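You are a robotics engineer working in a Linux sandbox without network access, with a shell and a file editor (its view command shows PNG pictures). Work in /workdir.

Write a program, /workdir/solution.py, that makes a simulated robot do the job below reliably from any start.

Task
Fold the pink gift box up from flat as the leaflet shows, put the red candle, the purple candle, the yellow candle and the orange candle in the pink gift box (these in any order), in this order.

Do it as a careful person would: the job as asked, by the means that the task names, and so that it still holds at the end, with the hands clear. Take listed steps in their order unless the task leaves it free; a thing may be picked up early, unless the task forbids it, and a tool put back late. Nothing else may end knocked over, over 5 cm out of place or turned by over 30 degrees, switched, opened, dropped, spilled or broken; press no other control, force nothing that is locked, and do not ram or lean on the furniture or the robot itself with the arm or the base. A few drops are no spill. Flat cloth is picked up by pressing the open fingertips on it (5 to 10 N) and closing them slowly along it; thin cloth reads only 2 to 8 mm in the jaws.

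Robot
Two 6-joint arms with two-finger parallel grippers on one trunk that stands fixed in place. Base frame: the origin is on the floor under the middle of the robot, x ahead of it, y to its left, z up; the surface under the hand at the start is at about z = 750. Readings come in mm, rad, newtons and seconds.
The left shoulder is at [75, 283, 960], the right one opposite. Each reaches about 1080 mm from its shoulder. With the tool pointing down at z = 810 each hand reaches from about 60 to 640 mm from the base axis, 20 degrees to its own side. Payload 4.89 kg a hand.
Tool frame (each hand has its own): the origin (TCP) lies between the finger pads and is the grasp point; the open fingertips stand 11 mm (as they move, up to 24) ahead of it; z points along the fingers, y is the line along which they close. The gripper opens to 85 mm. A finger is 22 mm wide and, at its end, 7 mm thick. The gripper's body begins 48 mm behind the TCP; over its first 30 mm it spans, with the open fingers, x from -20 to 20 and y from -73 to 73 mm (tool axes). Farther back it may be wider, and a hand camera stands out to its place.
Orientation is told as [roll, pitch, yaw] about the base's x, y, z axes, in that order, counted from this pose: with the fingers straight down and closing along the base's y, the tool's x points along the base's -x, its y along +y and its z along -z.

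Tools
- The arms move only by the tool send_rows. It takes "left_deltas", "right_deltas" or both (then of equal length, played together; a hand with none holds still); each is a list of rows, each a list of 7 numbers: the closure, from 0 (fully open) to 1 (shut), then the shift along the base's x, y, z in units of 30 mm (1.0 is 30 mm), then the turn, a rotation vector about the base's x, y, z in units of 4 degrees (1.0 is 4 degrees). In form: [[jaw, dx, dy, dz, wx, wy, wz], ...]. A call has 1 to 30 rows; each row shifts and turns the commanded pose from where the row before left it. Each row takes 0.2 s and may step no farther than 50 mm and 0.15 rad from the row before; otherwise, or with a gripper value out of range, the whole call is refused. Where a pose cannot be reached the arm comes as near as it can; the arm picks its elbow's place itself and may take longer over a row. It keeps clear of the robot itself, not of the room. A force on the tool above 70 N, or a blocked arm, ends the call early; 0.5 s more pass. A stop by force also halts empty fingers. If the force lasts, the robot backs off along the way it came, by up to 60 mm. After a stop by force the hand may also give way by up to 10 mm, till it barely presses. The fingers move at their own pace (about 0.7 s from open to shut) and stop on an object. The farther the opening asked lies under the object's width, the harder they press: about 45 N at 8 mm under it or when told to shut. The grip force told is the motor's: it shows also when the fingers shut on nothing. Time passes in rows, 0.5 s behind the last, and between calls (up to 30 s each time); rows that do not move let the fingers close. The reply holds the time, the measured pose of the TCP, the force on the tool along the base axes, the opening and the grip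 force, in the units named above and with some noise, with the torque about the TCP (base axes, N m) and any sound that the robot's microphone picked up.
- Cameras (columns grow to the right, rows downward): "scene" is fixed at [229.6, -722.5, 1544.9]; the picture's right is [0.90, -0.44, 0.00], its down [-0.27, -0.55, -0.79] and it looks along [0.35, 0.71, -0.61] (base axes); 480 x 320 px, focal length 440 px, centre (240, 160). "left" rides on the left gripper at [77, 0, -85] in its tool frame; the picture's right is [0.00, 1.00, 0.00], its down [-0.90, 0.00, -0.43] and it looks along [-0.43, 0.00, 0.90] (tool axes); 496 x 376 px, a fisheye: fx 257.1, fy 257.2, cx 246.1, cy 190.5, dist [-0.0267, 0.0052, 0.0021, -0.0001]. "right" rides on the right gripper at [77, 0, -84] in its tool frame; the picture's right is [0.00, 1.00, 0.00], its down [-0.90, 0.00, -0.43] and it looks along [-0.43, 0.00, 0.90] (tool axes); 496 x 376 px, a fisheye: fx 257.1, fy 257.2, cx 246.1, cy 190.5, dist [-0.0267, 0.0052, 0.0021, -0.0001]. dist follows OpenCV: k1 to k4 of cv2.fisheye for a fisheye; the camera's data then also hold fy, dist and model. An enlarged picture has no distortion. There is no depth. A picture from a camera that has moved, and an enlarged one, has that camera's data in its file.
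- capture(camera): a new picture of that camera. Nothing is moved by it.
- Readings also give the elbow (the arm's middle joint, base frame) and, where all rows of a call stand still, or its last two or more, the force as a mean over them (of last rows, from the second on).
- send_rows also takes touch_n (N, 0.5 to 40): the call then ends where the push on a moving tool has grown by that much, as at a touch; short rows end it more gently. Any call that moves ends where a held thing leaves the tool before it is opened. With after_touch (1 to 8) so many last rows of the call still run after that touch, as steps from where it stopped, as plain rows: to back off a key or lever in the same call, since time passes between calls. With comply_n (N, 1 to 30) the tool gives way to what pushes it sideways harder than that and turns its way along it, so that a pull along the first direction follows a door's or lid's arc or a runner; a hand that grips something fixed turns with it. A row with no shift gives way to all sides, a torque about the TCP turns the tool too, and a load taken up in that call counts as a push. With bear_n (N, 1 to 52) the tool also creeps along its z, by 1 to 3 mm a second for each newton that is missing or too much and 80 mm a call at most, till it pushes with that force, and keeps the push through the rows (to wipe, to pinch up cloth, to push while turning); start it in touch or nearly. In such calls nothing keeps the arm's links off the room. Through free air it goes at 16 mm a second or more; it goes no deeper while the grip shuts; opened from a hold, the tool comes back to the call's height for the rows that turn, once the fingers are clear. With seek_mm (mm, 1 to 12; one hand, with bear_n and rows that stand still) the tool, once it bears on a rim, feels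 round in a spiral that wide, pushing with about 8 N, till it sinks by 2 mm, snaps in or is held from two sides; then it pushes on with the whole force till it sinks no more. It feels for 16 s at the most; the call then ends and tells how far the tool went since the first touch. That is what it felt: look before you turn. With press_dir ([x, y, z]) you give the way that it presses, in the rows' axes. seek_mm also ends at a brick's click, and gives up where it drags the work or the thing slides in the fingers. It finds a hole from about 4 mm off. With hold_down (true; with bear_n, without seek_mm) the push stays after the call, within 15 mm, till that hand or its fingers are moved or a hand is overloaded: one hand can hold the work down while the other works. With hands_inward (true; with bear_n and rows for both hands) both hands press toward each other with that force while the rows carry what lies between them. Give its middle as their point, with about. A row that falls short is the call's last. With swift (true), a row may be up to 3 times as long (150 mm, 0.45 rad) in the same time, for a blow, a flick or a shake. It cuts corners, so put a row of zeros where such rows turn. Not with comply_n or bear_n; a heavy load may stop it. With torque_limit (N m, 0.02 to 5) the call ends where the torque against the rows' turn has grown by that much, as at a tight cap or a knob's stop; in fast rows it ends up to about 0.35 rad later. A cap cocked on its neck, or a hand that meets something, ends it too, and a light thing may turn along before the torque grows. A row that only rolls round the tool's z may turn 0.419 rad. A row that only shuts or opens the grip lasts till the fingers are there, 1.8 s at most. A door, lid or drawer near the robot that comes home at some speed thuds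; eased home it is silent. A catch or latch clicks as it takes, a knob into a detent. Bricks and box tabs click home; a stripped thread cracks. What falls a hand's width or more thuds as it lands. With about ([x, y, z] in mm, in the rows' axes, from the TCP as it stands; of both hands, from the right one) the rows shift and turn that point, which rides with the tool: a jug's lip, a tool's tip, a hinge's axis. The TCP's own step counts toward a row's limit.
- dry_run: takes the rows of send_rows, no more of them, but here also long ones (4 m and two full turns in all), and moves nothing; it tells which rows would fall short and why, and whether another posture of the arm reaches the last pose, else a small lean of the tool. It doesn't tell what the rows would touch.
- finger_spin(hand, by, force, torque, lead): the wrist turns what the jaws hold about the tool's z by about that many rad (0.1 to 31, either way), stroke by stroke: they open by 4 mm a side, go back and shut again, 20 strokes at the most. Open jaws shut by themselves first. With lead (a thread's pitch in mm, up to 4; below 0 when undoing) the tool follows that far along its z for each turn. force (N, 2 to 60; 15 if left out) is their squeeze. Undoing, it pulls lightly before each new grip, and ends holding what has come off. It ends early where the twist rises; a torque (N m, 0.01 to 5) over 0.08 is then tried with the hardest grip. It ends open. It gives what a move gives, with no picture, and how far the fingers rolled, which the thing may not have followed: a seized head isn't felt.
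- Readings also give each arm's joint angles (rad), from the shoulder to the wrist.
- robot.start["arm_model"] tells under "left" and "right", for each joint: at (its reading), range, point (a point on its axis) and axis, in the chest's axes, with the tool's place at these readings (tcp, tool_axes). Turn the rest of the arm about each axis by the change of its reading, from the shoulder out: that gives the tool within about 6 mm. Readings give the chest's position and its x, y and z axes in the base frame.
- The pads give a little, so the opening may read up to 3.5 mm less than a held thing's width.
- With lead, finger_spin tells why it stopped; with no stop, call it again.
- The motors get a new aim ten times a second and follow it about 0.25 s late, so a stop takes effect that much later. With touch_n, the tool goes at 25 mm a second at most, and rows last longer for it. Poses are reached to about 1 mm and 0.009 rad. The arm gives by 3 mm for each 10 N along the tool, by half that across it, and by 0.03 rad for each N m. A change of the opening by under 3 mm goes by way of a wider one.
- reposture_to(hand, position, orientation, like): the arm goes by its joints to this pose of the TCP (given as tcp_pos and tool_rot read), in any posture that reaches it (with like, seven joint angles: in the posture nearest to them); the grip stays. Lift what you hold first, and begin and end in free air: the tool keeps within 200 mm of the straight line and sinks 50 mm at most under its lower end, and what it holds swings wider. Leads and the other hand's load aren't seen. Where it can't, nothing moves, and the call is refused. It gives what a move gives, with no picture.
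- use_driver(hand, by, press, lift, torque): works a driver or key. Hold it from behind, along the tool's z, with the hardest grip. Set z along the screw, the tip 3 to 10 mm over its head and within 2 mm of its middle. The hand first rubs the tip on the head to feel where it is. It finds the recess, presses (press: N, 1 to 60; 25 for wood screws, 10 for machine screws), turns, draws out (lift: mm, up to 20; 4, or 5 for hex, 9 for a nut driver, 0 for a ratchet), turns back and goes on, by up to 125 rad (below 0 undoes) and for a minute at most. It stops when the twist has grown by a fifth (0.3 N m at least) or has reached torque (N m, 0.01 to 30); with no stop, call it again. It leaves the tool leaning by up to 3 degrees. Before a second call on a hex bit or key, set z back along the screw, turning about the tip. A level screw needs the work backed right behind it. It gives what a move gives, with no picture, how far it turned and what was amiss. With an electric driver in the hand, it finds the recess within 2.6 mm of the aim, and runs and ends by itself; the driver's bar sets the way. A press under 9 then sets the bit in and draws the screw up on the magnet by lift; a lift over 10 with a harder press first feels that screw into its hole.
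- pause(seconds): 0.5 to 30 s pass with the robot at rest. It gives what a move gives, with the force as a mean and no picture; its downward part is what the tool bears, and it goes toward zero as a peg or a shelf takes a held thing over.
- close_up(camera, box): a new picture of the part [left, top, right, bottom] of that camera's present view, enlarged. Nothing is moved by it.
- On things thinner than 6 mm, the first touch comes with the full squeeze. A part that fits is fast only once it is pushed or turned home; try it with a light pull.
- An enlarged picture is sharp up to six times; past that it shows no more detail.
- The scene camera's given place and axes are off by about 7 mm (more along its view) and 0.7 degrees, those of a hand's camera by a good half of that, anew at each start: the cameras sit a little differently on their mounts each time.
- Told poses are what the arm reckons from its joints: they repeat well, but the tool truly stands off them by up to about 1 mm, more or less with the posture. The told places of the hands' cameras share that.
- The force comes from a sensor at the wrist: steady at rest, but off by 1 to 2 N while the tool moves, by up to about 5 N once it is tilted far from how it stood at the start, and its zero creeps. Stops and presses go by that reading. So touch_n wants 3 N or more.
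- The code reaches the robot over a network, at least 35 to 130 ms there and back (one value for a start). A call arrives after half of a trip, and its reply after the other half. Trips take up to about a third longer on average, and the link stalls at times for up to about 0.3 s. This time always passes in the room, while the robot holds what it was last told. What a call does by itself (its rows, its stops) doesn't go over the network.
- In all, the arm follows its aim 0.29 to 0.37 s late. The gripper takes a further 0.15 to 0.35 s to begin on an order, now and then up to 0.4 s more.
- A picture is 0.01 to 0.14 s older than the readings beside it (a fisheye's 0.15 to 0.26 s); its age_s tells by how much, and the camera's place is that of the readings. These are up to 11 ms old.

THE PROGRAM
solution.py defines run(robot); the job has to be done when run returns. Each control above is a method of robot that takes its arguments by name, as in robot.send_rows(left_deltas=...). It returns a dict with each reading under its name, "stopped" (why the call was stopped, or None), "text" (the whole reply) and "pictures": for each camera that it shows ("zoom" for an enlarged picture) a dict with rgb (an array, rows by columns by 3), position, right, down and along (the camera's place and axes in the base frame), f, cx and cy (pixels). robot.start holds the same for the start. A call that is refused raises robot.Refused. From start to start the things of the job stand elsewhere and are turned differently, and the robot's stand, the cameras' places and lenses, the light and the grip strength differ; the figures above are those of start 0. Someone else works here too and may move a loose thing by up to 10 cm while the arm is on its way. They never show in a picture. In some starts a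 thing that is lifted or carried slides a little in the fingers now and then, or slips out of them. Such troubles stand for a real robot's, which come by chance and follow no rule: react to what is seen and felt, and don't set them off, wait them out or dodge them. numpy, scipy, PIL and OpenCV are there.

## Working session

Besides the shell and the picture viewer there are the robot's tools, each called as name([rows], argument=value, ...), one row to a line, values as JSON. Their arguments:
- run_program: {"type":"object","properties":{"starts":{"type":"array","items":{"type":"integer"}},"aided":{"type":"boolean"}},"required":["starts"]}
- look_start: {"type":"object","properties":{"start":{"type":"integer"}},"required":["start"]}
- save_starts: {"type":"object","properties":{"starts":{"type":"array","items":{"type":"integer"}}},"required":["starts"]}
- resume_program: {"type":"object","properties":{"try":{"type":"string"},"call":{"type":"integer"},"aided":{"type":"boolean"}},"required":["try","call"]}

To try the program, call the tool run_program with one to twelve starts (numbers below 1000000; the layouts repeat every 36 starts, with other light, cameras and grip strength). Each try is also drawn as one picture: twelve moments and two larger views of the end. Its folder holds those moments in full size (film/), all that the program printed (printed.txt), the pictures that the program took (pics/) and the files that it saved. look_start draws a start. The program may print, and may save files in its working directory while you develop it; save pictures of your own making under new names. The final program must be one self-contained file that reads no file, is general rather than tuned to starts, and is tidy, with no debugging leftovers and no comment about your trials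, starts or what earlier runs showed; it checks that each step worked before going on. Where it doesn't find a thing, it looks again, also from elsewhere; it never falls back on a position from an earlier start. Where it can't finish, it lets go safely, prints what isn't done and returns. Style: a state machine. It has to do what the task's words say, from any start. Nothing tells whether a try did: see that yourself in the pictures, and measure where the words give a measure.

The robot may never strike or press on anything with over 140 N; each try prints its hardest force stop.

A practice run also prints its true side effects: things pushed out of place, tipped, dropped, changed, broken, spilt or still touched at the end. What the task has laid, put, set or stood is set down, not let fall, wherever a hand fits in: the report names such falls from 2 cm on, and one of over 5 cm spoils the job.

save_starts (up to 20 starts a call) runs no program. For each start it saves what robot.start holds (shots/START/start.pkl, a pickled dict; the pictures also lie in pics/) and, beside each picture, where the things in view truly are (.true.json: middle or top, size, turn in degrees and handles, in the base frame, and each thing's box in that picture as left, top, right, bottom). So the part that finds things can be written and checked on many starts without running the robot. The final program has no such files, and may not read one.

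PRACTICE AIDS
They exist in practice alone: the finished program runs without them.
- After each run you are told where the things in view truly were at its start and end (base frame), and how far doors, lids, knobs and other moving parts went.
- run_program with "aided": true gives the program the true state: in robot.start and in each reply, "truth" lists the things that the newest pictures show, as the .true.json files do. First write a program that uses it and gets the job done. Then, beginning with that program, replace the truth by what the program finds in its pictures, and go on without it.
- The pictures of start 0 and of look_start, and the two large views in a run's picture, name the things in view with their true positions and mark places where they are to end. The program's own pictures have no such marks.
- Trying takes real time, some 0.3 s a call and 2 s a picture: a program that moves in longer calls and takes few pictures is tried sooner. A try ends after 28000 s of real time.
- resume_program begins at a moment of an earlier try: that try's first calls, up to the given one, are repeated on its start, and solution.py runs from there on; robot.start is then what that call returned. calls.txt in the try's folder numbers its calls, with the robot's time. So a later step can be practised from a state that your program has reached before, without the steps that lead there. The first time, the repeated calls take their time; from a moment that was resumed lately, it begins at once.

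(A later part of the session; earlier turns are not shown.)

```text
truly, at the start (base frame, mm): pink gift box middle [766.0, -413.0, 751.0], turned -108.0 degrees; red candle middle [840.0, -95.0, 769.0], turned -104.0 degrees; pink gift box inside top [769.0, -414.0, 753.0], turned -108.0 degrees; purple candle middle [1018.0, -234.0, 769.0], turned -5.0 degrees; yellow candle middle [531.0, -480.0, 769.0], turned 60.0 degrees; orange candle middle [653.0, -631.0, 769.0], turned -137.0 degrees; green t-shirt middle [379.0, -695.0, 781.0], its own corners (two of the hem, then the upper outer ends) [[335.0, -699.0, 752.0], [384.0, -666.0, 751.0], [416.0, -612.0, 751.0], [370.0, -755.0, 751.0]], the middle of its top edge [438.0, -664.0, 769.0], 20% lying open; pink gift box right front ear middle [640.0, -503.0, 751.0], turned to 0.0 degrees (shut 90.0, open 0.0); pink gift box front wall middle [677.0, -384.0, 751.0], turned to 0.0 degrees (shut 90.0, open 0.0); pink gift box right inner wall middle [709.0, -588.0, 751.0], turned to 0.0 degrees (shut 90.0, open 0.0); pink gift box right wall top middle [718.0, -560.0, 751.0], turned to 0.0 degrees (shut 90.0, open 0.0); pink gift box right outer wall middle [727.0, -532.0, 751.0], turned to 0.0 degrees (shut 90.0, open 0.0)
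truly, at the end (base frame, mm): pink gift box middle [725.0, -370.0, 751.0], turned 162.0 degrees; red candle middle [716.0, -404.0, 772.0], turned -60.0 degrees; pink gift box inside top [724.0, -374.0, 753.0], turned 162.0 degrees; purple candle middle [673.0, -354.0, 772.0], turned 100.0 degrees; yellow candle middle [735.0, -341.0, 772.0], turned 120.0 degrees; orange candle middle [779.0, -389.0, 772.0], turned -122.0 degrees; green t-shirt middle [379.0, -695.0, 781.0], its own corners (two of the hem, then the upper outer ends) [[335.0, -699.0, 752.0], [384.0, -666.0, 751.0], [416.0, -612.0, 751.0], [370.0, -755.0, 751.0]], the middle of its top edge [438.0, -664.0, 769.0], 20% lying open
truly, parts that move: pink gift box right front ear turns from 90 (shut) to 0 (open) degrees: 0 at the start, -50.1 to 142.5 on the way, 89.6 at the end; pink gift box front wall turns from 90 (shut) to 0 (open) degrees: 0 at the start, 0 to 152.3 on the way, 89.4 at the end; pink gift box right inner wall turns from 90 (shut) to 0 (open) degrees: 0 at the start, 0 to 108 on the way, 93.1 at the end; pink gift box right wall top turns from 90 (shut) to 0 (open) degrees: 0 at the start, 0 to 97.9 on the way, 86.1 at the end; pink gift box right outer wall turns from 90 (shut) to 0 (open) degrees: 0 at the start, 0 to 89.9 on the way, 89.5 at the end; pink gift box left front ear turns from 90 (shut) to 0 (open) degrees: 0 at the start, -50.1 to 143.3 on the way, 89.6 at the end; pink gift box left outer wall turns from 90 (shut) to 0 (open) degrees: 0 at the start, 0 to 90.1 on the way, 89.4 at the end; pink gift box left wall top turns from 90 (shut) to 0 (open) degrees: 0 at the start, 0 to 99 on the way, 87.1 at the end
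done

start 138: the program ran to its end; ended at 691 s after 273 calls; force stops 0; side effects: none; picture: runs/076_start138/film.png
truly, at the start (base frame, mm): pink gift box middle [684.0, -412.0, 751.0], turned -142.0 degrees; red candle middle [986.0, -303.0, 769.0], turned -162.0 degrees; pink gift box inside top [687.0, -415.0, 753.0], turned -142.0 degrees; purple candle middle [813.0, -109.0, 769.0], turned 46.0 degrees; yellow candle middle [696.0, -622.0, 769.0], turned -41.0 degrees; orange candle middle [436.0, -439.0, 769.0], turned 95.0 degrees; pink gift box right inner wall middle [538.0, -524.0, 751.0], turned to 0.0 degrees (shut 90.0, open 0.0); pink gift box right wall top middle [562.0, -506.0, 751.0], turned to 0.0 degrees (shut 90.0, open 0.0); pink gift box right outer wall middle [585.0, -488.0, 751.0], turned to 0.0 degrees (shut 90.0, open 0.0); pink gift box right front ear middle [530.0, -415.0, 751.0], turned to 0.0 degrees (shut 90.0, open 0.0); pink gift box right back ear middle [642.0, -561.0, 751.0], turned to 0.0 degrees (shut 90.0, open 0.0); pink gift box front wall middle [628.0, -338.0, 751.0], turned to 0.0 degrees (shut 90.0, open 0.0); pink gift box left front ear middle [727.0, -263.0, 751.0], turned to 0.0 degrees (shut 90.0, open 0.0); green t-shirt middle [308.0, -766.0, 781.0], its own corners (two of the hem, then the upper outer ends) [[264.0, -770.0, 752.0], [313.0, -737.0, 751.0], [346.0, -683.0, 751.0], [300.0, -826.0, 751.0]], the middle of its top edge [367.0, -734.0, 769.0], 20% lying open; pink gift box back wall middle [741.0, -486.0, 751.0], turned to -0.0 degrees (shut 90.0, open 0.0)
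truly, at the end (base frame, mm): pink gift box middle [687.0, -359.0, 751.0], turned 179.0 degrees; red candle middle [743.0, -365.0, 772.0], turned -177.0 degrees; pink gift box inside top [687.0, -363.0, 753.0], turned 179.0 degrees; purple candle middle [631.0, -364.0, 772.0], turned 46.0 degrees; yellow candle middle [686.0, -333.0, 772.0], turned 46.0 degrees; orange candle middle [688.0, -393.0, 772.0], turned 171.0 degrees; green t-shirt middle [308.0, -766.0, 781.0], its own corners (two of the hem, then the upper outer ends) [[264.0, -770.0, 752.0], [313.0, -737.0, 751.0], [346.0, -683.0, 751.0], [300.0, -826.0, 751.0]], the middle of its top edge [367.0, -734.0, 769.0], 20% lying open; pink gift box right back ear middle [591.0, -397.0, 779.0], turned to 89.5 degrees (shut 90.0, open 0.0); pink gift box right wall top middle [592.0, -358.0, 805.0], turned to 89.7 degrees (shut 90.0, open 0.0)
truly, parts that move: pink gift box right inner wall turns from 90 (shut) to 0 (open) degrees: 0 at the start, 0 to 108.2 on the way, 89.6 at the end; pink gift box right wall top turns from 90 (shut) to 0 (open) degrees: 0 at the start, 0 to 98.9 on the way, 89.7 at the end; pink gift box right outer wall turns from 90 (shut) to 0 (open) degrees: 0 at the start, 0 to 90.1 on the way, 89.4 at the end; pink gift box right front ear turns from 90 (shut) to 0 (open) degrees: 0 at the start, -49.4 to 142.1 on the way, 89.6 at the end; pink gift box right back ear turns from 90 (shut) to 0 (open) degrees: 0 at the start, -28 to 140.3 on the way, 89.5 at the end; pink gift box front wall turns from 90 (shut) to 0 (open) degrees: 0 at the start, 0 to 152.1 on the way, 89.6 at the end; pink gift box left front ear turns from 90 (shut) to 0 (open) degrees: 0 at the start, -49.4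 to 145.8 on the way, 89.6 at the end; pink gift box back wall turns from 90 (shut) to 0 (open) degrees: -0 at the start, -0 to 146.9 on the way, 86.1 at the end
done

start 139: the program ran to its end; ended at 697 s after 267 calls; force stops 0; side effects: none; picture: runs/076_start139/film.png
truly, at the start (base frame, mm): pink gift box middle [463.0, 237.0, 751.0], turned 108.0 degrees; red candle middle [609.0, 416.0, 769.0], turned 117.0 degrees; pink gift box inside top [459.0, 236.0, 753.0], turned 108.0 degrees; purple candle middle [574.0, 550.0, 769.0], turned 75.0 degrees; yellow candle middle [452.0, -77.0, 769.0], turned -95.0 degrees; orange candle middle [574.0, -101.0, 769.0], turned -55.0 degrees; pink gift box left inner wall middle [520.0, 62.0, 751.0], turned to 0.0 degrees (shut 90.0, open 0.0); pink gift box left wall top middle [511.0, 90.0, 751.0], turned to 0.0 degrees (shut 90.0, open 0.0); pink gift box left outer wall middle [502.0, 118.0, 751.0], turned to 0.0 degrees (shut 90.0, open 0.0); pink gift box left front ear middle [589.0, 147.0, 751.0], turned to 0.0 degrees (shut 90.0, open 0.0); pink gift box right inner wall middle [407.0, 413.0, 751.0], turned to 0.0 degrees (shut 90.0, open 0.0); pink gift box right wall top middle [416.0, 385.0, 751.0], turned to 0.0 degrees (shut 90.0, open 0.0); pink gift box left back ear middle [414.0, 91.0, 751.0], turned to 0.0 degrees (shut 90.0, open 0.0); pink gift box right outer wall middle [425.0, 356.0, 751.0], turned to 0.0 degrees (shut 90.0, open 0.0); pink gift box right front ear middle [512.0, 384.0, 751.0], turned to 0.0 degrees (shut 90.0, open 0.0); pink gift box right back ear middle [338.0, 328.0, 751.0], turned to 0.0 degrees (shut 90.0, open 0.0)
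truly, at the end (base frame, mm): pink gift box middle [471.0, 228.0, 751.0], turned -72.0 degrees; red candle middle [499.0, 236.0, 772.0], turned 117.0 degrees; pink gift box inside top [475.0, 229.0, 753.0], turned -72.0 degrees; purple candle middle [484.0, 171.0, 772.0], turned 75.0 degrees; yellow candle middle [440.0, 216.0, 772.0], turned -35.0 degrees; orange candle middle [448.0, 280.0, 772.0], turned -70.0 degrees; pink gift box left wall top middle [441.0, 318.0, 805.0], turned to 90.0 degrees (shut 90.0, open 0.0); pink gift box left outer wall middle [440.0, 321.0, 778.0], turned to 89.4 degrees (shut 90.0, open 0.0); pink gift box left front ear middle [405.0, 306.0, 779.0], turned to 89.5 degrees (shut 90.0, open 0.0); pink gift box left inner wall middle [443.0, 315.0, 778.0], turned to 89.2 degrees (shut 90.0, open 0.0); pink gift box front wall middle [406.0, 207.0, 778.0], turned to 86.1 degrees (shut 90.0, open 0.0); pink gift box back wall middle [534.0, 248.0, 778.0], turned to 89.5 degrees (shut 90.0, open 0.0); pink gift box right wall top middle [500.0, 137.0, 804.0], turned to 92.4 degrees (shut 90.0, open 0.0); pink gift box right inner wall middle [499.0, 141.0, 778.0], turned to 86.8 degrees (shut 90.0, open 0.0); pink gift box right front ear middle [463.0, 125.0, 779.0], turned to 89.5 degrees (shut 90.0, open 0.0); pink gift box right outer wall middle [501.0, 134.0, 778.0], turned to 89.5 degrees (shut 90.0, open 0.0)
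truly, parts that move: pink gift box left inner wall turns from 90 (shut) to 0 (open) degrees: 0 at the start, 0 to 109.2 on the way, 89.2 at the end; pink gift box left wall top turns from 90 (shut) to 0 (open) degrees: 0 at the start, 0 to 99.2 on the way, 90 at the end; pink gift box left outer wall turns from 90 (shut) to 0 (open) degrees: 0 at the start, 0 to 90.5 on the way, 89.4 at the end; pink gift box left front ear turns from 90 (shut) to 0 (open) degrees: 0 at the start, -30.2 to 143.8 on the way, 89.5 at the end; pink gift box right inner wall turns from 90 (shut) to 0 (open) degrees: 0 at the start, 0 to 109 on the way, 86.8 at the end; pink gift box right wall top turns from 90 (shut) to 0 (open) degrees: 0 at the start, 0 to 98.8 on the way, 92.4 at the end; pink gift box left back ear turns from 90 (shut) to 0 (open) degrees: 0 at the start, -48.2 to 146.4 on the way, 89.6 at the end; pink gift box right outer wall turns from 90 (shut) to 0 (open) degrees: 0 at the start, 0 to 90.5 on the way, 89.5 at the end
setback in pack: the purple candle is gone
done

start 140: the program ran to its end; ended at 702 s after 268 calls; force stops 0; side effects: none; picture: runs/076_start140/film.png
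truly, at the start (base frame, mm): pink gift box middle [746.0, -281.0, 751.0], turned -137.0 degrees; red candle middle [1018.0, -160.0, 769.0], turned 90.0 degrees; pink gift box inside top [749.0, -284.0, 753.0], turned -137.0 degrees; purple candle middle [889.0, -65.0, 769.0], turned -15.0 degrees; yellow candle middle [591.0, -548.0, 769.0], turned -72.0 degrees; orange candle middle [509.0, -506.0, 769.0], turned -147.0 degrees; pink gift box right inner wall middle [610.0, -406.0, 751.0], turned to 0.0 degrees (shut 90.0, open 0.0); pink gift box right wall top middle [632.0, -386.0, 751.0], turned to 0.0 degrees (shut 90.0, open 0.0); pink gift box right back ear middle [717.0, -433.0, 751.0], turned to 0.0 degrees (shut 90.0, open 0.0); pink gift box right outer wall middle [654.0, -366.0, 751.0], turned to 0.0 degrees (shut 90.0, open 0.0); pink gift box right front ear middle [592.0, -298.0, 751.0], turned to 0.0 degrees (shut 90.0, open 0.0); pink gift box back wall middle [809.0, -350.0, 751.0], turned to -0.0 degrees (shut 90.0, open 0.0); green t-shirt middle [379.0, -695.0, 781.0], its own corners (two of the hem, then the upper outer ends) [[335.0, -699.0, 752.0], [384.0, -666.0, 751.0], [416.0, -612.0, 751.0], [370.0, -755.0, 751.0]], the middle of its top edge [438.0, -664.0, 769.0], 20% lying open; cream ribbon reel middle [769.0, -755.0, 760.0], turned -135.0 degrees; pink gift box front wall middle [683.0, -213.0, 751.0], turned to 0.0 degrees (shut 90.0, open 0.0); pink gift box left front ear middle [775.0, -129.0, 751.0], turned to 0.0 degrees (shut 90.0, open 0.0)
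truly, at the end (base frame, mm): pink gift box middle [739.0, -286.0, 751.0], turned 154.0 degrees; red candle middle [789.0, -310.0, 772.0], turned 50.0 degrees; pink gift box inside top [737.0, -289.0, 753.0], turned 154.0 degrees; purple candle middle [751.0, -259.0, 772.0], turned 15.0 degrees; yellow candle middle [725.0, -314.0, 772.0], turned -12.0 degrees; orange candle middle [687.0, -262.0, 772.0], turned -147.0 degrees; green t-shirt middle [379.0, -695.0, 781.0], its own corners (two of the hem, then the upper outer ends) [[335.0, -699.0, 752.0], [384.0, -666.0, 751.0], [416.0, -612.0, 751.0], [370.0, -755.0, 751.0]], the middle of its top edge [438.0, -664.0, 769.0], 20% lying open
truly, parts that move: pink gift box right inner wall turns from 90 (shut) to 0 (open) degrees: 0 at the start, 0 to 108.4 on the way, 87.6 at the end; pink gift box right wall top turns from 90 (shut) to 0 (open) degrees: 0 at the start, 0 to 99.1 on the way, 91.6 at the end; pink gift box right back ear turns from 90 (shut) to 0 (open) degrees: 0 at the start, -35.9 to 142.4 on the way, 89.5 at the end; pink gift box right outer wall turns from 90 (shut) to 0 (open) degrees: 0 at the start, 0 to 90.5 on the way, 89.4 at the end; pink gift box right front ear turns from 90 (shut) to 0 (open) degrees: 0 at the start, -45.4 to 144.4 on the way, 89.6 at the end; pink gift box back wall turns from 90 (shut) to 0 (open) degrees: -0 at the start, -0 to 148.7 on the way, 86.1 at the end; pink gift box front wall turns from 90 (shut) to 0 (open) degrees: 0 at the start, 0 to 151 on the way, 89.5 at the end; pink gift box left front ear turns from 90 (shut) to 0 (open) degrees: 0 at the start, -45.4 to 145 on the way, 89.6 at the end
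done

start 141: the program ran to its end; ended at 801 s after 323 calls; force stops 0; side effects: none; picture: runs/076_start141/film.png
truly, at the start (base frame, mm): pink gift box middle [803.0, -337.0, 751.0], turned -138.0 degrees; red candle middle [802.0, -130.0, 769.0], turned -55.0 degrees; pink gift box inside top [805.0, -340.0, 753.0], turned -138.0 degrees; purple candle middle [873.0, -80.0, 769.0], turned 44.0 degrees; yellow candle middle [521.0, -494.0, 769.0], turned 42.0 degrees; orange candle middle [795.0, -559.0, 769.0], turned -124.0 degrees; pink gift box right inner wall middle [665.0, -460.0, 751.0], turned to 0.0 degrees (shut 90.0, open 0.0); pink gift box right front ear middle [649.0, -352.0, 751.0], turned to 0.0 degrees (shut 90.0, open 0.0); pink gift box right wall top middle [687.0, -441.0, 751.0], turned to 0.0 degrees (shut 90.0, open 0.0); pink gift box right outer wall middle [709.0, -421.0, 751.0], turned to 0.0 degrees (shut 90.0, open 0.0); green t-shirt middle [414.0, -731.0, 781.0], its own corners (two of the hem, then the upper outer ends) [[370.0, -735.0, 752.0], [419.0, -701.0, 751.0], [452.0, -647.0, 751.0], [406.0, -790.0, 751.0]], the middle of its top edge [473.0, -699.0, 769.0], 20% lying open; pink gift box right back ear middle [771.0, -489.0, 751.0], turned to 0.0 degrees (shut 90.0, open 0.0); pink gift box front wall middle [741.0, -268.0, 751.0], turned to 0.0 degrees (shut 90.0, open 0.0)
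truly, at the end (base frame, mm): pink gift box middle [795.0, -320.0, 751.0], turned -88.0 degrees; red candle middle [792.0, -265.0, 772.0], turned -9.0 degrees; pink gift box inside top [799.0, -320.0, 753.0], turned -88.0 degrees; purple candle middle [824.0, -318.0, 772.0], turned 29.0 degrees; yellow candle middle [795.0, -374.0, 772.0], turned 132.0 degrees; orange candle middle [763.0, -320.0, 772.0], turned -109.0 degrees; green t-shirt middle [414.0, -731.0, 781.0], its own corners (two of the hem, then the upper outer ends) [[370.0, -735.0, 752.0], [419.0, -701.0, 751.0], [452.0, -647.0, 751.0], [406.0, -790.0, 751.0]], the middle of its top edge [473.0, -699.0, 769.0], 20% lying open
truly, parts that move: pink gift box right inner wall turns from 90 (shut) to 0 (open) degrees: 0 at the start, 0 to 108.6 on the way, 90.5 at the end; pink gift box right front ear turns from 90 (shut) to 0 (open) degrees: 0 at the start, -27.9 to 145.7 on the way, 89.6 at the end; pink gift box right wall top turns from 90 (shut) to 0 (open) degrees: 0 at the start, 0 to 99.1 on the way, 88.7 at the end; pink gift box right outer wall turns from 90 (shut) to 0 (open) degrees: 0 at the start, 0 to 90.4 on the way, 89.4 at the end; pink gift box right back ear turns from 90 (shut) to 0 (open) degrees: 0 at the start, -27.9 to 143.8 on the way, 89.5 at the end; pink gift box front wall turns from 90 (shut) to 0 (open) degrees: 0 at the start, 0 to 146.7 on the way, 89.1 at the end; pink gift box back wall turns from 90 (shut) to 0 (open) degrees: -0 at the start, -0 to 146.6 on the way, 86.2 at the end; pink gift box left outer wall turns from 90 (shut) to 0 (open) degrees: 0 at the start, 0 to 89.9 on the way, 89.4 at the end
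done

start 142: the program ran to its end; ended at 725 s after 281 calls; force stops 0; side effects: none; picture: runs/076_start142/film.png
truly, at the start (base frame, mm): pink gift box middle [769.0, 160.0, 751.0], turned 89.0 degrees; red candle middle [654.0, 438.0, 769.0], turned 165.0 degrees; pink gift box inside top [765.0, 160.0, 753.0], turned 89.0 degrees; purple candle middle [816.0, 487.0, 769.0], turned -125.0 degrees; yellow candle middle [605.0, 73.0, 769.0], turned 20.0 degrees; orange candle middle [731.0, -93.0, 769.0], turned -37.0 degrees; pink gift box left back ear middle [674.0, 38.0, 751.0], turned to 0.0 degrees (shut 90.0, open 0.0); pink gift box left inner wall middle [765.0, -24.0, 751.0], turned to 0.0 degrees (shut 90.0, open 0.0); pink gift box left wall top middle [765.0, 5.0, 751.0], turned to 0.0 degrees (shut 90.0, open 0.0); pink gift box left outer wall middle [766.0, 35.0, 751.0], turned to 0.0 degrees (shut 90.0, open 0.0); green t-shirt middle [709.0, -324.0, 781.0], its own corners (two of the hem, then the upper outer ends) [[681.0, -358.0, 752.0], [692.0, -300.0, 751.0], [677.0, -238.0, 751.0], [746.0, -372.0, 751.0]], the middle of its top edge [729.0, -260.0, 769.0], 20% lying open; pink gift box left front ear middle [858.0, 33.0, 751.0], turned to 0.0 degrees (shut 90.0, open 0.0); pink gift box back wall middle [676.0, 162.0, 751.0], turned to 0.0 degrees (shut 90.0, open 0.0); pink gift box right back ear middle [680.0, 286.0, 751.0], turned to 0.0 degrees (shut 90.0, open 0.0); pink gift box front wall middle [862.0, 158.0, 751.0], turned to 0.0 degrees (shut 90.0, open 0.0)
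truly, at the end (base frame, mm): pink gift box middle [637.0, 179.0, 751.0], turned 169.0 degrees; red candle middle [643.0, 209.0, 772.0], turned 165.0 degrees; pink gift box inside top [636.0, 175.0, 753.0], turned 169.0 degrees; purple candle middle [694.0, 171.0, 772.0], turned 145.0 degrees; yellow candle middle [632.0, 147.0, 772.0], turned -25.0 degrees; orange candle middle [583.0, 190.0, 772.0], turned -22.0 degrees; pink gift box right wall top middle [543.0, 197.0, 805.0], turned to 87.2 degrees (shut 90.0, open 0.0); pink gift box right outer wall middle [540.0, 197.0, 778.0], turned to 89.4 degrees (shut 90.0, open 0.0); pink gift box right inner wall middle [547.0, 196.0, 779.0], turned to 92.0 degrees (shut 90.0, open 0.0); pink gift box back wall middle [624.0, 113.0, 778.0], turned to 89.1 degrees (shut 90.0, open 0.0); pink gift box front wall middle [649.0, 246.0, 778.0], turned to 86.0 degrees (shut 90.0, open 0.0)
truly, parts that move: pink gift box left back ear turns from 90 (shut) to 0 (open) degrees: 0 at the start, -39.7 to 142.6 on the way, 89.6 at the end; pink gift box left inner wall turns from 90 (shut) to 0 (open) degrees: 0 at the start, 0 to 107.2 on the way, 90.1 at the end; pink gift box left wall top turns from 90 (shut) to 0 (open) degrees: 0 at the start, 0 to 98.7 on the way, 89.2 at the end; pink gift box left outer wall turns from 90 (shut) to 0 (open) degrees: 0 at the start, 0 to 89.8 on the way, 89.4 at the end; pink gift box left front ear turns from 90 (shut) to 0 (open) degrees: 0 at the start, -27.4 to 141.2 on the way, 89.5 at the end; pink gift box back wall turns from 90 (shut) to 0 (open) degrees: 0 at the start, 0 to 149.6 on the way, 89.1 at the end; pink gift box right back ear turns from 90 (shut) to 0 (open)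 degrees: 0 at the start, -39.7 to 142.1 on the way, 89.6 at the end; pink gift box front wall turns from 90 (shut) to 0 (open) degrees: 0 at the start, 0 to 146.1 on the way, 86 at the end
done

start 143: the program ran to its end; ended at 687 s after 267 calls; force stops 0; side effects: none; picture: runs/076_start143/film.png
truly, at the start (base frame, mm): pink gift box middle [652.0, 252.0, 751.0], turned 52.0 degrees; red candle middle [499.0, 469.0, 769.0], turned -86.0 degrees; pink gift box inside top [648.0, 255.0, 753.0], turned 52.0 degrees; purple candle middle [593.0, 545.0, 769.0], turned -37.0 degrees; yellow candle middle [725.0, 19.0, 769.0], turned 126.0 degrees; orange candle middle [823.0, 54.0, 769.0], turned 83.0 degrees; pink gift box back wall middle [578.0, 309.0, 751.0], turned to 0.0 degrees (shut 90.0, open 0.0); pink gift box left inner wall middle [539.0, 106.0, 751.0], turned to 0.0 degrees (shut 90.0, open 0.0); pink gift box left front ear middle [648.0, 98.0, 751.0], turned to 0.0 degrees (shut 90.0, open 0.0); pink gift box left back ear middle [503.0, 210.0, 751.0], turned to 0.0 degrees (shut 90.0, open 0.0); pink gift box left wall top middle [557.0, 130.0, 751.0], turned to 0.0 degrees (shut 90.0, open 0.0); pink gift box left outer wall middle [575.0, 153.0, 751.0], turned to 0.0 degrees (shut 90.0, open 0.0); pink gift box right back ear middle [655.0, 407.0, 751.0], turned to 0.0 degrees (shut 90.0, open 0.0); green t-shirt middle [659.0, -274.0, 781.0], its own corners (two of the hem, then the upper outer ends) [[631.0, -308.0, 752.0], [642.0, -250.0, 751.0], [627.0, -188.0, 751.0], [696.0, -322.0, 751.0]], the middle of its top edge [679.0, -210.0, 769.0], 20% lying open; pink gift box front wall middle [725.0, 195.0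, 751.0], turned to 0.0 degrees (shut 90.0, open 0.0); pink gift box right outer wall middle [728.0, 351.0, 751.0], turned to 0.0 degrees (shut 90.0, open 0.0)
truly, at the end (base frame, mm): pink gift box middle [649.0, 243.0, 751.0], turned -137.0 degrees; red candle middle [688.0, 286.0, 772.0], turned -71.0 degrees; pink gift box inside top [652.0, 240.0, 753.0], turned -137.0 degrees; purple candle middle [605.0, 211.0, 772.0], turned 82.0 degrees; yellow candle middle [670.0, 221.0, 772.0], turned 126.0 degrees; orange candle middle [626.0, 270.0, 772.0], turned 83.0 degrees; pink gift box right front ear middle [553.0, 207.0, 779.0], turned to 89.5 degrees (shut 90.0, open 0.0); pink gift box right wall top middle [579.0, 179.0, 805.0], turned to 89.5 degrees (shut 90.0, open 0.0); pink gift box right outer wall middle [576.0, 176.0, 778.0], turned to 89.4 degrees (shut 90.0, open 0.0); pink gift box right inner wall middle [582.0, 181.0, 779.0], turned to 89.7 degrees (shut 90.0, open 0.0); pink gift box front wall middle [603.0, 293.0, 778.0], turned to 86.3 degrees (shut 90.0, open 0.0)
truly, parts that move: pink gift box back wall turns from 90 (shut) to 0 (open) degrees: 0 at the start, 0 to 150.8 on the way, 89.4 at the end; pink gift box left inner wall turns from 90 (shut) to 0 (open) degrees: 0 at the start, 0 to 107.8 on the way, 89.3 at the end; pink gift box left front ear turns from 90 (shut) to 0 (open) degrees: 0 at the start, -28.4 to 143.5 on the way, 89.5 at the end; pink gift box left back ear turns from 90 (shut) to 0 (open) degrees: 0 at the start, -44.5 to 144.5 on the way, 89.6 at the end; pink gift box left wall top turns from 90 (shut) to 0 (open) degrees: 0 at the start, 0 to 98.5 on the way, 89.9 at the end; pink gift box left outer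 wall turns from 90 (shut) to 0 (open) degrees: 0 at the start, 0 to 90.4 on the way, 89.4 at the end; pink gift box right back ear turns from 90 (shut) to 0 (open) degrees: 0 at the start, -44.5 to 143 on the way, 89.6 at the end; pink gift box front wall turns from 90 (shut) to 0 (open) degrees: 0 at the start, 0 to 147 on the way, 86.3 at the end
done

start 144: the program ran to its end; ended at 1228 s after 404 calls; force stops 0; side effects: none; picture: runs/076_start144/film.png
truly, at the start (base frame, mm): pink gift box middle [643.0, 216.0, 751.0], turned -74.0 degrees; red candle middle [525.0, 426.0, 769.0], turned -64.0 degrees; pink gift box inside top [647.0, 217.0, 753.0], turned -74.0 degrees; purple candle middle [805.0, 287.0, 769.0], turned 154.0 degrees; yellow candle middle [737.0, -83.0, 769.0], turned -169.0 degrees; orange candle middle [649.0, -91.0, 769.0], turned 158.0 degrees; pink gift box left front ear middle [520.0, 310.0, 751.0], turned to 0.0 degrees (shut 90.0, open 0.0); pink gift box left inner wall middle [592.0, 393.0, 751.0], turned to 0.0 degrees (shut 90.0, open 0.0); pink gift box left wall top middle [600.0, 365.0, 751.0], turned to 0.0 degrees (shut 90.0, open 0.0); pink gift box left outer wall middle [608.0, 336.0, 751.0], turned to 0.0 degrees (shut 90.0, open 0.0); pink gift box front wall middle [553.0, 190.0, 751.0], turned to 0.0 degrees (shut 90.0, open 0.0); pink gift box right front ear middle [589.0, 71.0, 751.0], turned to 0.0 degrees (shut 90.0, open 0.0); pink gift box right inner wall middle [694.0, 39.0, 751.0], turned to 0.0 degrees (shut 90.0, open 0.0); pink gift box right wall top middle [686.0, 67.0, 751.0], turned to 0.0 degrees (shut 90.0, open 0.0); pink gift box right outer wall middle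 [678.0, 96.0, 751.0], turned to 0.0 degrees (shut 90.0, open 0.0); pink gift box left back ear middle [697.0, 361.0, 751.0], turned to 0.0 degrees (shut 90.0, open 0.0)
truly, at the end (base frame, mm): pink gift box middle [581.0, 144.0, 751.0], turned -75.0 degrees; red candle middle [776.0, 430.0, 769.0], turned -79.0 degrees; pink gift box inside top [585.0, 145.0, 753.0], turned -75.0 degrees; purple candle middle [805.0, 287.0, 769.0], turned 154.0 degrees; yellow candle middle [536.0, -120.0, 769.0], turned 176.0 degrees; orange candle middle [491.0, -32.0, 769.0], turned 158.0 degrees; pink gift box left inner wall middle [550.0, 260.0, 822.0], turned to 13.8 degrees (shut 90.0, open 0.0); pink gift box left front ear middle [519.0, 229.0, 778.0], turned to 85.2 degrees (shut 90.0, open 0.0); pink gift box front wall middle [516.0, 127.0, 778.0], turned to 87.3 degrees (shut 90.0, open 0.0); pink gift box left wall top middle [547.0, 272.0, 795.0], turned to 53.6 degrees (shut 90.0, open 0.0); pink gift box left outer wall middle [551.0, 256.0, 772.0], turned to 49.5 degrees (shut 90.0, open 0.0); pink gift box left back ear middle [594.0, 249.0, 779.0], turned to 83.5 degrees (shut 90.0, open 0.0); pink gift box right front ear middle [535.0, 6.0, 776.0], turned to -24.5 degrees (shut 90.0, open 0.0); pink gift box back wall middle [647.0, 162.0, 778.0], turned to 85.8 degrees (shut 90.0, open 0.0); pink gift box right outer wall middle [613.0, 24.0, 752.0], turned to 0.1 degrees (shut 90.0, open 0.0)
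truly, parts that move: pink gift box left front ear turns from 90 (shut) to 0 (open) degrees: 0 at the start, -49.7 to 145.4 on the way, 85.2 at the end; pink gift box left inner wall turns from 90 (shut) to 0 (open) degrees: 0 at the start, 0 to 28.9 on the way, 13.8 at the end; pink gift box left wall top turns from 90 (shut) to 0 (open) degrees: 0 at the start, 0 to 98.9 on the way, 53.6 at the end; pink gift box left outer wall turns from 90 (shut) to 0 (open) degrees: 0 at the start, 0 to 90.5 on the way, 49.5 at the end; pink gift box front wall turns from 90 (shut) to 0 (open) degrees: 0 at the start, 0 to 152.2 on the way, 87.3 at the end; pink gift box right front ear turns from 90 (shut) to 0 (open) degrees: 0 at the start, -49.7 to 0.1 on the way, -24.5 at the end; pink gift box right inner wall turns from 90 (shut) to 0 (open) degrees: 0 at the start, 0 to 0 on the way, -0 at the end; pink gift box right wall top turns from 90 (shut) to 0 (open) degrees: 0 at the start, 0 to 0 on the way, 0 at the end
setback in fold_flap: right hand: stopped in row 6 (left hand): the held thing left the tool; the commanded pose is now the measured one
setback in pin: things no longer lie as planned
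setback in pin: things no longer lie as planned
setback in pin: things no longer lie as planned
setback in pin: things no longer lie as planned
setback in pin: things no longer lie as planned
setback in pin: things no longer lie as planned
setback in pin: things no longer lie as planned
setback in pin: things no longer lie as planned
setback in pin: things no longer lie as planned
setback in pin: things no longer lie as planned
setback in pin: things no longer lie as planned
setback in pin: left hand: fell short
setback in pin: things no longer lie as planned
setback in pin: things no longer lie as planned
not done: the box is not folded; the red candle is not in the box; the purple candle is not in the box; the yellow candle is not in the box; the orange candle is not in the box

start 145: the program ran to its end; ended at 703 s after 292 calls; force stops 0; side effects: none; picture: runs/076_start145/film.png
truly, at the start (base frame, mm): pink gift box middle [695.0, -394.0, 751.0], turned -107.0 degrees; red candle middle [648.0, -190.0, 769.0], turned 79.0 degrees; pink gift box inside top [699.0, -395.0, 753.0], turned -107.0 degrees; purple candle middle [733.0, -149.0, 769.0], turned 71.0 degrees; yellow candle middle [574.0, -643.0, 769.0], turned 65.0 degrees; orange candle middle [418.0, -614.0, 769.0], turned 8.0 degrees; pink gift box right front ear middle [570.0, -485.0, 751.0], turned to 0.0 degrees (shut 90.0, open 0.0); green t-shirt middle [308.0, -766.0, 781.0], its own corners (two of the hem, then the upper outer ends) [[264.0, -770.0, 752.0], [313.0, -737.0, 751.0], [346.0, -683.0, 751.0], [300.0, -826.0, 751.0]], the middle of its top edge [367.0, -734.0, 769.0], 20% lying open; pink gift box right inner wall middle [640.0, -569.0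, 751.0], turned to 0.0 degrees (shut 90.0, open 0.0); pink gift box right wall top middle [649.0, -541.0, 751.0], turned to 0.0 degrees (shut 90.0, open 0.0); pink gift box front wall middle [606.0, -366.0, 751.0], turned to 0.0 degrees (shut 90.0, open 0.0); pink gift box right outer wall middle [658.0, -513.0, 751.0], turned to 0.0 degrees (shut 90.0, open 0.0); pink gift box left front ear middle [645.0, -247.0, 751.0], turned to 0.0 degrees (shut 90.0, open 0.0); pink gift box right back ear middle [746.0, -540.0, 751.0], turned to 0.0 degrees (shut 90.0, open 0.0); pink gift box left inner wall middle [751.0, -218.0, 751.0], turned to 0.0 degrees (shut 90.0, open 0.0); pink gift box left wall top middle [742.0, -246.0, 751.0], turned to 0.0 degrees (shut 90.0, open 0.0)
truly, at the end (base frame, mm): pink gift box middle [698.0, -374.0, 751.0], turned -173.0 degrees; red candle middle [703.0, -407.0, 772.0], turned -26.0 degrees; pink gift box inside top [698.0, -378.0, 753.0], turned -173.0 degrees; purple candle middle [693.0, -342.0, 772.0], turned 146.0 degrees; yellow candle middle [642.0, -382.0, 772.0], turned 80.0 degrees; orange candle middle [754.0, -365.0, 772.0], turned 23.0 degrees; green t-shirt middle [308.0, -766.0, 781.0], its own corners (two of the hem, then the upper outer ends) [[264.0, -770.0, 752.0], [313.0, -737.0, 751.0], [346.0, -683.0, 751.0], [300.0, -826.0, 751.0]], the middle of its top edge [367.0, -734.0, 769.0], 20% lying open; pink gift box right back ear middle [608.0, -423.0, 779.0], turned to 89.5 degrees (shut 90.0, open 0.0); pink gift box right wall top middle [603.0, -385.0, 805.0], turned to 90.0 degrees (shut 90.0, open 0.0); pink gift box right outer wall middle [600.0, -385.0, 778.0], turned to 89.4 degrees (shut 90.0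, open 0.0)
truly, parts that move: pink gift box right front ear turns from 90 (shut) to 0 (open) degrees: 0 at the start, -21.1 to 141 on the way, 89.6 at the end; pink gift box right inner wall turns from 90 (shut) to 0 (open) degrees: 0 at the start, 0 to 108.1 on the way, 89.2 at the end; pink gift box right wall top turns from 90 (shut) to 0 (open) degrees: 0 at the start, 0 to 97.9 on the way, 90 at the end; pink gift box front wall turns from 90 (shut) to 0 (open) degrees: 0 at the start, 0 to 143.8 on the way, 89.1 at the end; pink gift box right outer wall turns from 90 (shut) to 0 (open) degrees: 0 at the start, 0 to 90.5 on the way, 89.4 at the end; pink gift box left front ear turns from 90 (shut) to 0 (open) degrees: 0 at the start, -21.1 to 143.5 on the way, 89.6 at the end; pink gift box right back ear turns from 90 (shut) to 0 (open) degrees: 0 at the start, -27.9 to 141.9 on the way, 89.5 at the end; pink gift box left inner wall turns from 90 (shut) to 0 (open) degrees: 0 at the start, 0 to 108 on the way, 85.9 at the end
done
```

```bash
cd /workdir; awk '{printf "%s:%s%s ", $1,$2,($4=="send_rows"?"":$4)}' runs/076_start144/calls.txt | cut -c1-2600; echo; cat dev/resume.py; cat /tmp/mk.sh; ls runs/076_start144/film
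```

```text
1:6.3 2:10.1 3:10.2capture 4:14.3 5:14.4capture 6:18.4 7:18.6capture 8:54.0 9:54.1capture 10:55.6 11:57.8 12:58.0capture 13:59.4 14:62.2 15:64.9 16:69.7 17:71.4 18:73.7 19:75.1 20:76.7 21:80.6 22:80.7capture 23:85.1 24:92.0 25:97.2 26:99.8 27:102.0 28:103.8 29:105.4 30:105.6capture 31:108.3 32:115.1 33:117.5 34:119.8 35:121.4 36:122.7 37:125.1 38:127.1 39:128.7 40:132.7 41:134.2 42:136.8 43:140.6 44:144.0 45:150.7pause 46:152.7 47:159.2 48:159.3capture 49:167.4 50:170.2 51:170.3capture 52:174.6 53:180.7 54:184.9 55:187.5 56:189.8 57:191.6 58:193.2 59:193.3capture 60:196.1 61:197.7 62:200.9 63:203.3 64:205.5 65:206.8 66:209.2 67:211.0 68:215.0 69:216.4 70:219.2 71:223.1 72:226.5 73:233.1pause 74:235.1 75:238.0 76:238.2capture 77:246.2 78:249.8 79:249.9capture 80:270.5 81:270.6capture 82:273.7 83:275.4 84:276.8 85:281.0 86:283.0 87:284.5 88:288.3 89:288.4capture 90:293.0 91:298.6 92:302.8 93:305.7 94:307.7 95:309.5 96:311.1 97:311.3capture 98:315.6 99:317.5 100:322.3 101:328.9pause 102:330.6 103:332.6 104:334.8 105:336.9 106:338.5 107:340.1 108:341.7 109:343.4 110:344.6 111:347.0 112:348.8 113:353.7 114:360.3pause 115:361.9 116:363.9 117:366.2 118:368.2 119:369.8 120:370.8 121:373.7 122:373.8capture 123:382.4 124:384.8 125:387.2 126:388.4 127:390.9 128:392.5 129:394.1 130:395.7 131:400.6 132:402.0 133:403.8 134:408.6 135:413.2 136:418.9 137:420.5 138:427.1 139:431.7 140:433.4 141:435.6 142:438.5 143:443.9 144:447.3 145:447.4capture 146:455.0 147:455.2capture 148:458.9 149:464.5 150:468.8 151:471.4 152:473.4 153:475.2 154:476.9 155:477.0capture 156:484.6 157:484.7capture 158:486.9 159:490.1 160:495.5 161:497.8 162:497.9capture 163:505.6 164:505.8capture 165:513.5 166:513.6capture 167:515.0 168:517.1 169:517.2capture 170:518.7 171:521.4 172:524.1 173:528.6 174:532.6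 175:534.8 176:536.9 177:538.5 178:541.5 179:541.7capture 180:549.5 181:549.6capture 182:557.0 183:557.1capture 184:558.8 185:561.0 186:561.2capture 187:562.7 188:565.5 189:568.2 190:572.6 191:576.6 192:578.6 193:580.0 194:581.6 195:584.7 196:584.8capture 197:592.5 198:592.6capture 199:596.1 200:601.7 201:605.9 202:608.5 203:610.5 204:612.4 205:614.0 206:614.1capture 207:617.3 208:620.5 209:625.9 210:628.7 211:628.9capture 212:636.1 213:636.3capture 214:641.0 215:646.6 216:650.8 217:653.4 218:655.5 219:657.3 220:657.4capture 221:659.7 222:663.0 223:668.4 224:671.0 225:671.2capture 226:679.0 227:679.1capture 228:686.1 229:691.2 230:697.5 231:702.7 232:705.4 233:707.4 234:709.2 235:710.8 236:710.9capture 237:717.8 238:717.9capture 239:721.6 240:724.8 241:730.3 242:733.1 243:733.2capture 244:740.7 24



def resumed(robot, folder, call, start):
    st = _pickle.load(open('/workdir/runs/%s/state_%d.pkl' % (folder, call), 'rb'))
    s0 = _pickle.load(open('/workdir/shots/%d/start.pkl' % (start % 36), 'rb'))
    j = Job.__new__(Job); j.robot = robot; j.hands = Hands(robot); j.pictures = []
    F = lambda p: Frame(p, p[2])
    j.room = Room(F(st['desk']), F(st['leaflet'])); j.room.candles = st['candles']
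    middle = j.room.desk.at(200, -DESK_WIDTH / 2)
    j.worker, j.holder = sorted((Arm(h, s0) for h in HANDS), key=lambda a: a.distance(middle))
    j.planner = Planner(j.room, j.worker, j.holder)
    j.resting = {a.name: j.planner.resting_pose(a) for a in (j.worker, j.holder)}
    j.mounts = st['mounts']; b = st['box']; j.box = Box(F(b[0]), *b[1:]); j.angles = {1: 90, -1: 90}; j.steps = []
    j.pinning = j.pressing = j.in_hand = None; j.packed = st['packed']; j.shifts = j.setbacks = 0
    _J.append(j); _truth(robot.start)
    return j
#!/bin/bash
cd /workdir; (cat src/*.py /tmp/h0.py; echo "def run(robot): $1") > solution.py
00_0s.png
01_71s.png
02_97s.png
03_144s.png
04_215s.png
05_288s.png
06_404s.png
07_513s.png
08_718s.png
09_988s.png
10_1100s.png
11_1228s.png
```

```bash
cd /workdir; cat /tmp/h0.py; echo ------; cat dev/trace.py
```

```text
from types import SimpleNamespace as _NS
from PIL import Image as _Im
def light(robot, hand):
    j = Job.__new__(Job); j.robot = robot; j.hands = H = Hands(robot)
    j.worker = _NS(name=hand); j.holder = _NS(name='left' if hand == 'right' else 'right')
    j.pressing = 38 * Z
    H.aim[j.holder.name] = H.aim[j.holder.name].opened(0).shifted(-38 / STIFFNESS * Z)
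    return j
_T = {}; OUT = []; PICS = []
def show(j, hinge, tag, side='right', pic=False):
    H = j.hands; hand = j.worker.name
    if pic: PICS.append(H.picture(hand)['rgb'][130:376, 110:386])
    for t in H.reply.get('truth') or []: _T[t['name'].replace('pink gift box ', '')] = t.get('now')
    p = hinge.into(H.position(hand)); f = H.force(hand) @ hinge.axes; w = H.width(hand)
    OUT.append('%s(%.0f,%.0f,%.0f)F%.1f,%.1f %.0f/%.0f/%.0f%s' % (tag, p[0] - w / 2, p[2] - finger_length(w), w, f[0], f[2], *(_T.get(side + n, -1) for n in (' outer wall', ' wall top', ' inner wall')), H.reply.get('heard') or ''))
def flush():
    print(' '.join(OUT))
    if PICS:
        P = PICS + [0 * PICS[0]] * (-len(PICS) % 5)
        _Im.fromarray(np.vstack([np.hstack(P[i:i + 5]) for i in range(0, len(P), 5)]).astype(np.uint8)).save('mont.png')
def from_upright(robot, hand, flip, twist, way, du=0.0, pics=True, side='right', chunk=1):
    j = light(robot, hand); H = j.hands
    H.aim[hand] = a = H.aim[hand].opened(0); cam = a.camera
    yaw = cam + flip
    hinge = Frame(a.tip - (86 * cos(104) + HALF_FINGER - du) * heading(yaw), yaw)
    print('hinge', hinge.origin.round(1), round(yaw, 1))
    j.stroke(flap_regrip(hinge, cam, twist), step=10); cam += twist
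    H.settle(hand)
    over = [astride(hinge, *s, cam) for s in way]
    j.stroke(over[:1], rest=3)
    j.stroke(over[1:6], step=4); show(j, hinge, 'o', side, pics)
    for i in range(6, len(over), chunk):
        H.move(hand, over[i:i + chunk], step=4); show(j, hinge, 'o', side, pics)
    j.lock(hinge, cam); show(j, hinge, 'end%d' % H.clicks, side)
    flush()
OLD = ((76, 70, 40), (56, 71, 40), (40, 74, 40), (24, 77, 40), (8, 79, 40), (-8, 78, 40),
       (-20, 72, 40), (-26, 62, 40), (-27, 54, 40), (-27, 44, 36), (-27, 36, 32), (-28, 24, 34),
       (-28, 14, 33), (-27, 6, 31))
NEW = ((76, 70, 46), (56, 72, 46), (40, 77, 46), (24, 82, 46), (8, 86, 46), (-8, 87, 46), (-18, 85, 46),
       (-27, 77, 46), (-33, 66, 46), (-35, 56, 46), (-35, 46, 42), (-33, 39, 38), (-30, 33, 34.5), (-26, 28, 31),
       (-26, 18, 31), (-27, 6, 31))
def unstick(robot, hand, centre, yaw, side='right'):
    j = light(robot, hand); H = j.hands
    hinge = Frame(centre, yaw).moved(HALF_U); cam = H.aim[hand].camera
    over = [astride(hinge, *s, cam) for s in NEW]
    show(j, hinge, 'stuck', side, True)
    H.move(hand, [astride(hinge, -41, 44, 46, cam)], step=6, rest=2); show(j, hinge, 'up', side, True)
    H.move(hand, over[10:13], step=4); show(j, hinge, 'o', side, True)
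    H.move(hand, over[13:], step=4, rest=1); show(j, hinge, 'o', side, True)
    j.lock(hinge, cam); show(j, hinge, 'end%d' % H.clicks, side, True)
    flush()
------


# ---- development tracing
import time as _time, pickle as _pickle
np.set_printoptions(precision=1, suppress=True, linewidth=220)
_T = {}
_CK = [0.0]
def _truth(r):
    _CK[0] = r.get('clock') or _CK[0]
    for t in r.get('truth') or []:
        o = _T.get(t['name'])
        if o and 'centre' in t and (t['name'].endswith('candle') or t['name'] == 'pink gift box') and norm(np.subtract(o['centre'], t['centre'])) > 12:
            _log('  MOVED', t['name'], np.subtract(t['centre'], o['centre']), 'since t%.0f' % o['clock'])
    for t in r.get('truth') or []: _T[t['name'].replace('pink gift box ', '')] = dict(t, clock=_CK[0])
def _ang():
    if 'pink gift box' not in _T: return ''
    sh = lambda n: ''.join(w[0] for w in n.split())
    return ' '.join('%s=%g' % (sh(n), round(t['now'])) for n, t in sorted(_T.items()) if 'now' in t and abs(t['now']) > 1.5)
_LOG = open('log.txt', 'w')
def _log(*a): print(*a, file=_LOG, flush=True)
_take = Hands.take
_N = [0]
def take(self, r):
    _N[0] += 1; _truth(r); out = _take(self, r)
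    if 'left_tcp_pos' in r and 'pictures' in r and not r['pictures'] or 'left_tcp_pos' in r:
        import sys; f = sys._getframe(1); names = []
        while f and len(names) < 5:
            if f.f_code.co_name not in ('move', 'go', 'wrapped', 'run', 'inner', '<module>'): names.append('%s:%d' % (f.f_code.co_name, f.f_lineno))
            f = f.f_back
        w = _J[0].worker.name if _J else 'left'; h = 'right' if w == 'left' else 'left'
        loc = _J[0].box.frame.into(self.position(w)) if _J else ''
        _log('   #%d t%.1f %s' % (_N[0], r['clock'], '<'.join(names[:3])), 'W', loc, self.force(w), 'w%.1f' % self.width(w), 'H', self.force(h), _ang(), r.get('heard') or '', ('STOP ' + r['stopped']) if r.get('stopped') else '')
    for l in (r.get('text') or '').split('\n'):
        if 'out of reach' in l or 'short' in l or 'clear' in l: _log('   !!', l[:250])
    return out
Hands.take = take
_J = []
def _wrap(name):
    fn = getattr(Job, name)
    def wrapped(self, *a, **k):
        if not _J: _J.append(self)
        t = _time.time(); _log('STATE', name, '#%d' % _N[0], 't%.0f' % self.hands.reply['clock'])
        _pickle.dump({k: (tuple(v) if k == 'box' else v) for k, v in dict(box=self.box._replace(frame=place_of(self.box.frame)), desk=place_of(self.room.desk), leaflet=place_of(self.room.leaflet), candles=self.room.candles, mounts=self.mounts, packed=self.packed).items()}, open('state_%d.pkl' % _N[0], 'wb'))
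        r = fn(self, *a, **k)
        if name == 'decide' and self.steps and r.__name__ not in ('pack', 'search'):
            p = self.steps[0][1]; s = p.stance
            _log('  plan', s.part, 'c%.0f' % s.clearance, 'move', p.way[-1] - p.way[0], p.grip, 'pin', self.box.placed(Frame(p.way[-1], p.way[-1, 2])).frame.into(s.pin.tip), 'cam %.0f lean %d' % (wrap(s.pin.camera - p.way[-1, 2]), s.pin.lean), np.round(s.choices[1:] if s.part[0] == 'wall' else []), 'real %.1f' % (_time.time() - t))
        return r
    wrapped.__name__ = name
    setattr(Job, name, wrapped)
for _n in 'survey look search decide clear slide drag pin fold_wall fold_ears fold_flap pack recover finish'.split(): _wrap(_n)
_locate = Job.locate
def locate(self, pictures, box, calibrate=False):
    r = _locate(self, pictures, box, calibrate); b = _T.get('pink gift box')
    if r:
        e = ('err %s %.1f' % (r[0].frame.into(b['centre'])[:2], wrap(b['yaw'] - r[0].frame.yaw, 180)) + ' age %.0f' % (self.hands.reply['clock'] - b['clock'])) if b else ''
        _log('  locate', sorted(box.raised), sorted(box.tucked), sorted(box.closed), place_of(r[0].frame), 'ang', np.array(list(r[1].values())), 'n', _A[0], 'score %.0f' % card_score(pictures, r[0]), e, self.mounts[self.worker.name].round(2).tolist() if calibrate else '')
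    else: _log('  locate failed', _A[0])
    return r
Job.locate = locate
_confirm = Job.confirm_box
def confirm_box(self, hand):
    global card_score
    cs = card_score; got = []
    card_score = lambda *a: got.append(cs(*a)) or got[-1]
    try: _confirm(self, hand)
    finally:
        card_score = cs; _log('  confirm gain', max(got[:-1]) - got[-1] if len(got) > 1 else got)
Job.confirm_box = confirm_box
_A = [0]; _fit = fit_box
def fit_box(*a, **k):
    r = _fit(*a, **k); _A[0] = r[3]; return r
_note = Job.note_candles
def note_candles(self, picture):
    _note(self, picture)
    _log('  candles', ' '.join('%s%s%s' % (c[0], self.room.desk.into(f)[:2].round(), ('e%.0f' % norm((f - _T[c + ' candle']['centre'])[:2])) if c + ' candle' in _T else '') for c, f in self.room.candles.items()))
Job.note_candles = note_candles
_print = print
def print(*a, **k):
    _print(*a, **k)
    if 'file' not in k: _print('PRINT', *a, file=_LOG, flush=True)
def run(robot):
    _truth(robot.start); t = _time.time(); j = Job(robot); _J.append(j)
    _log('worker', j.worker.name, 'desk', place_of(j.room.desk), 'rest', {h: p.tcp for h, p in j.resting.items()})
    j.run(); print('t', j.hands.reply['clock'], 'real %.0f' % (_time.time() - t))
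```

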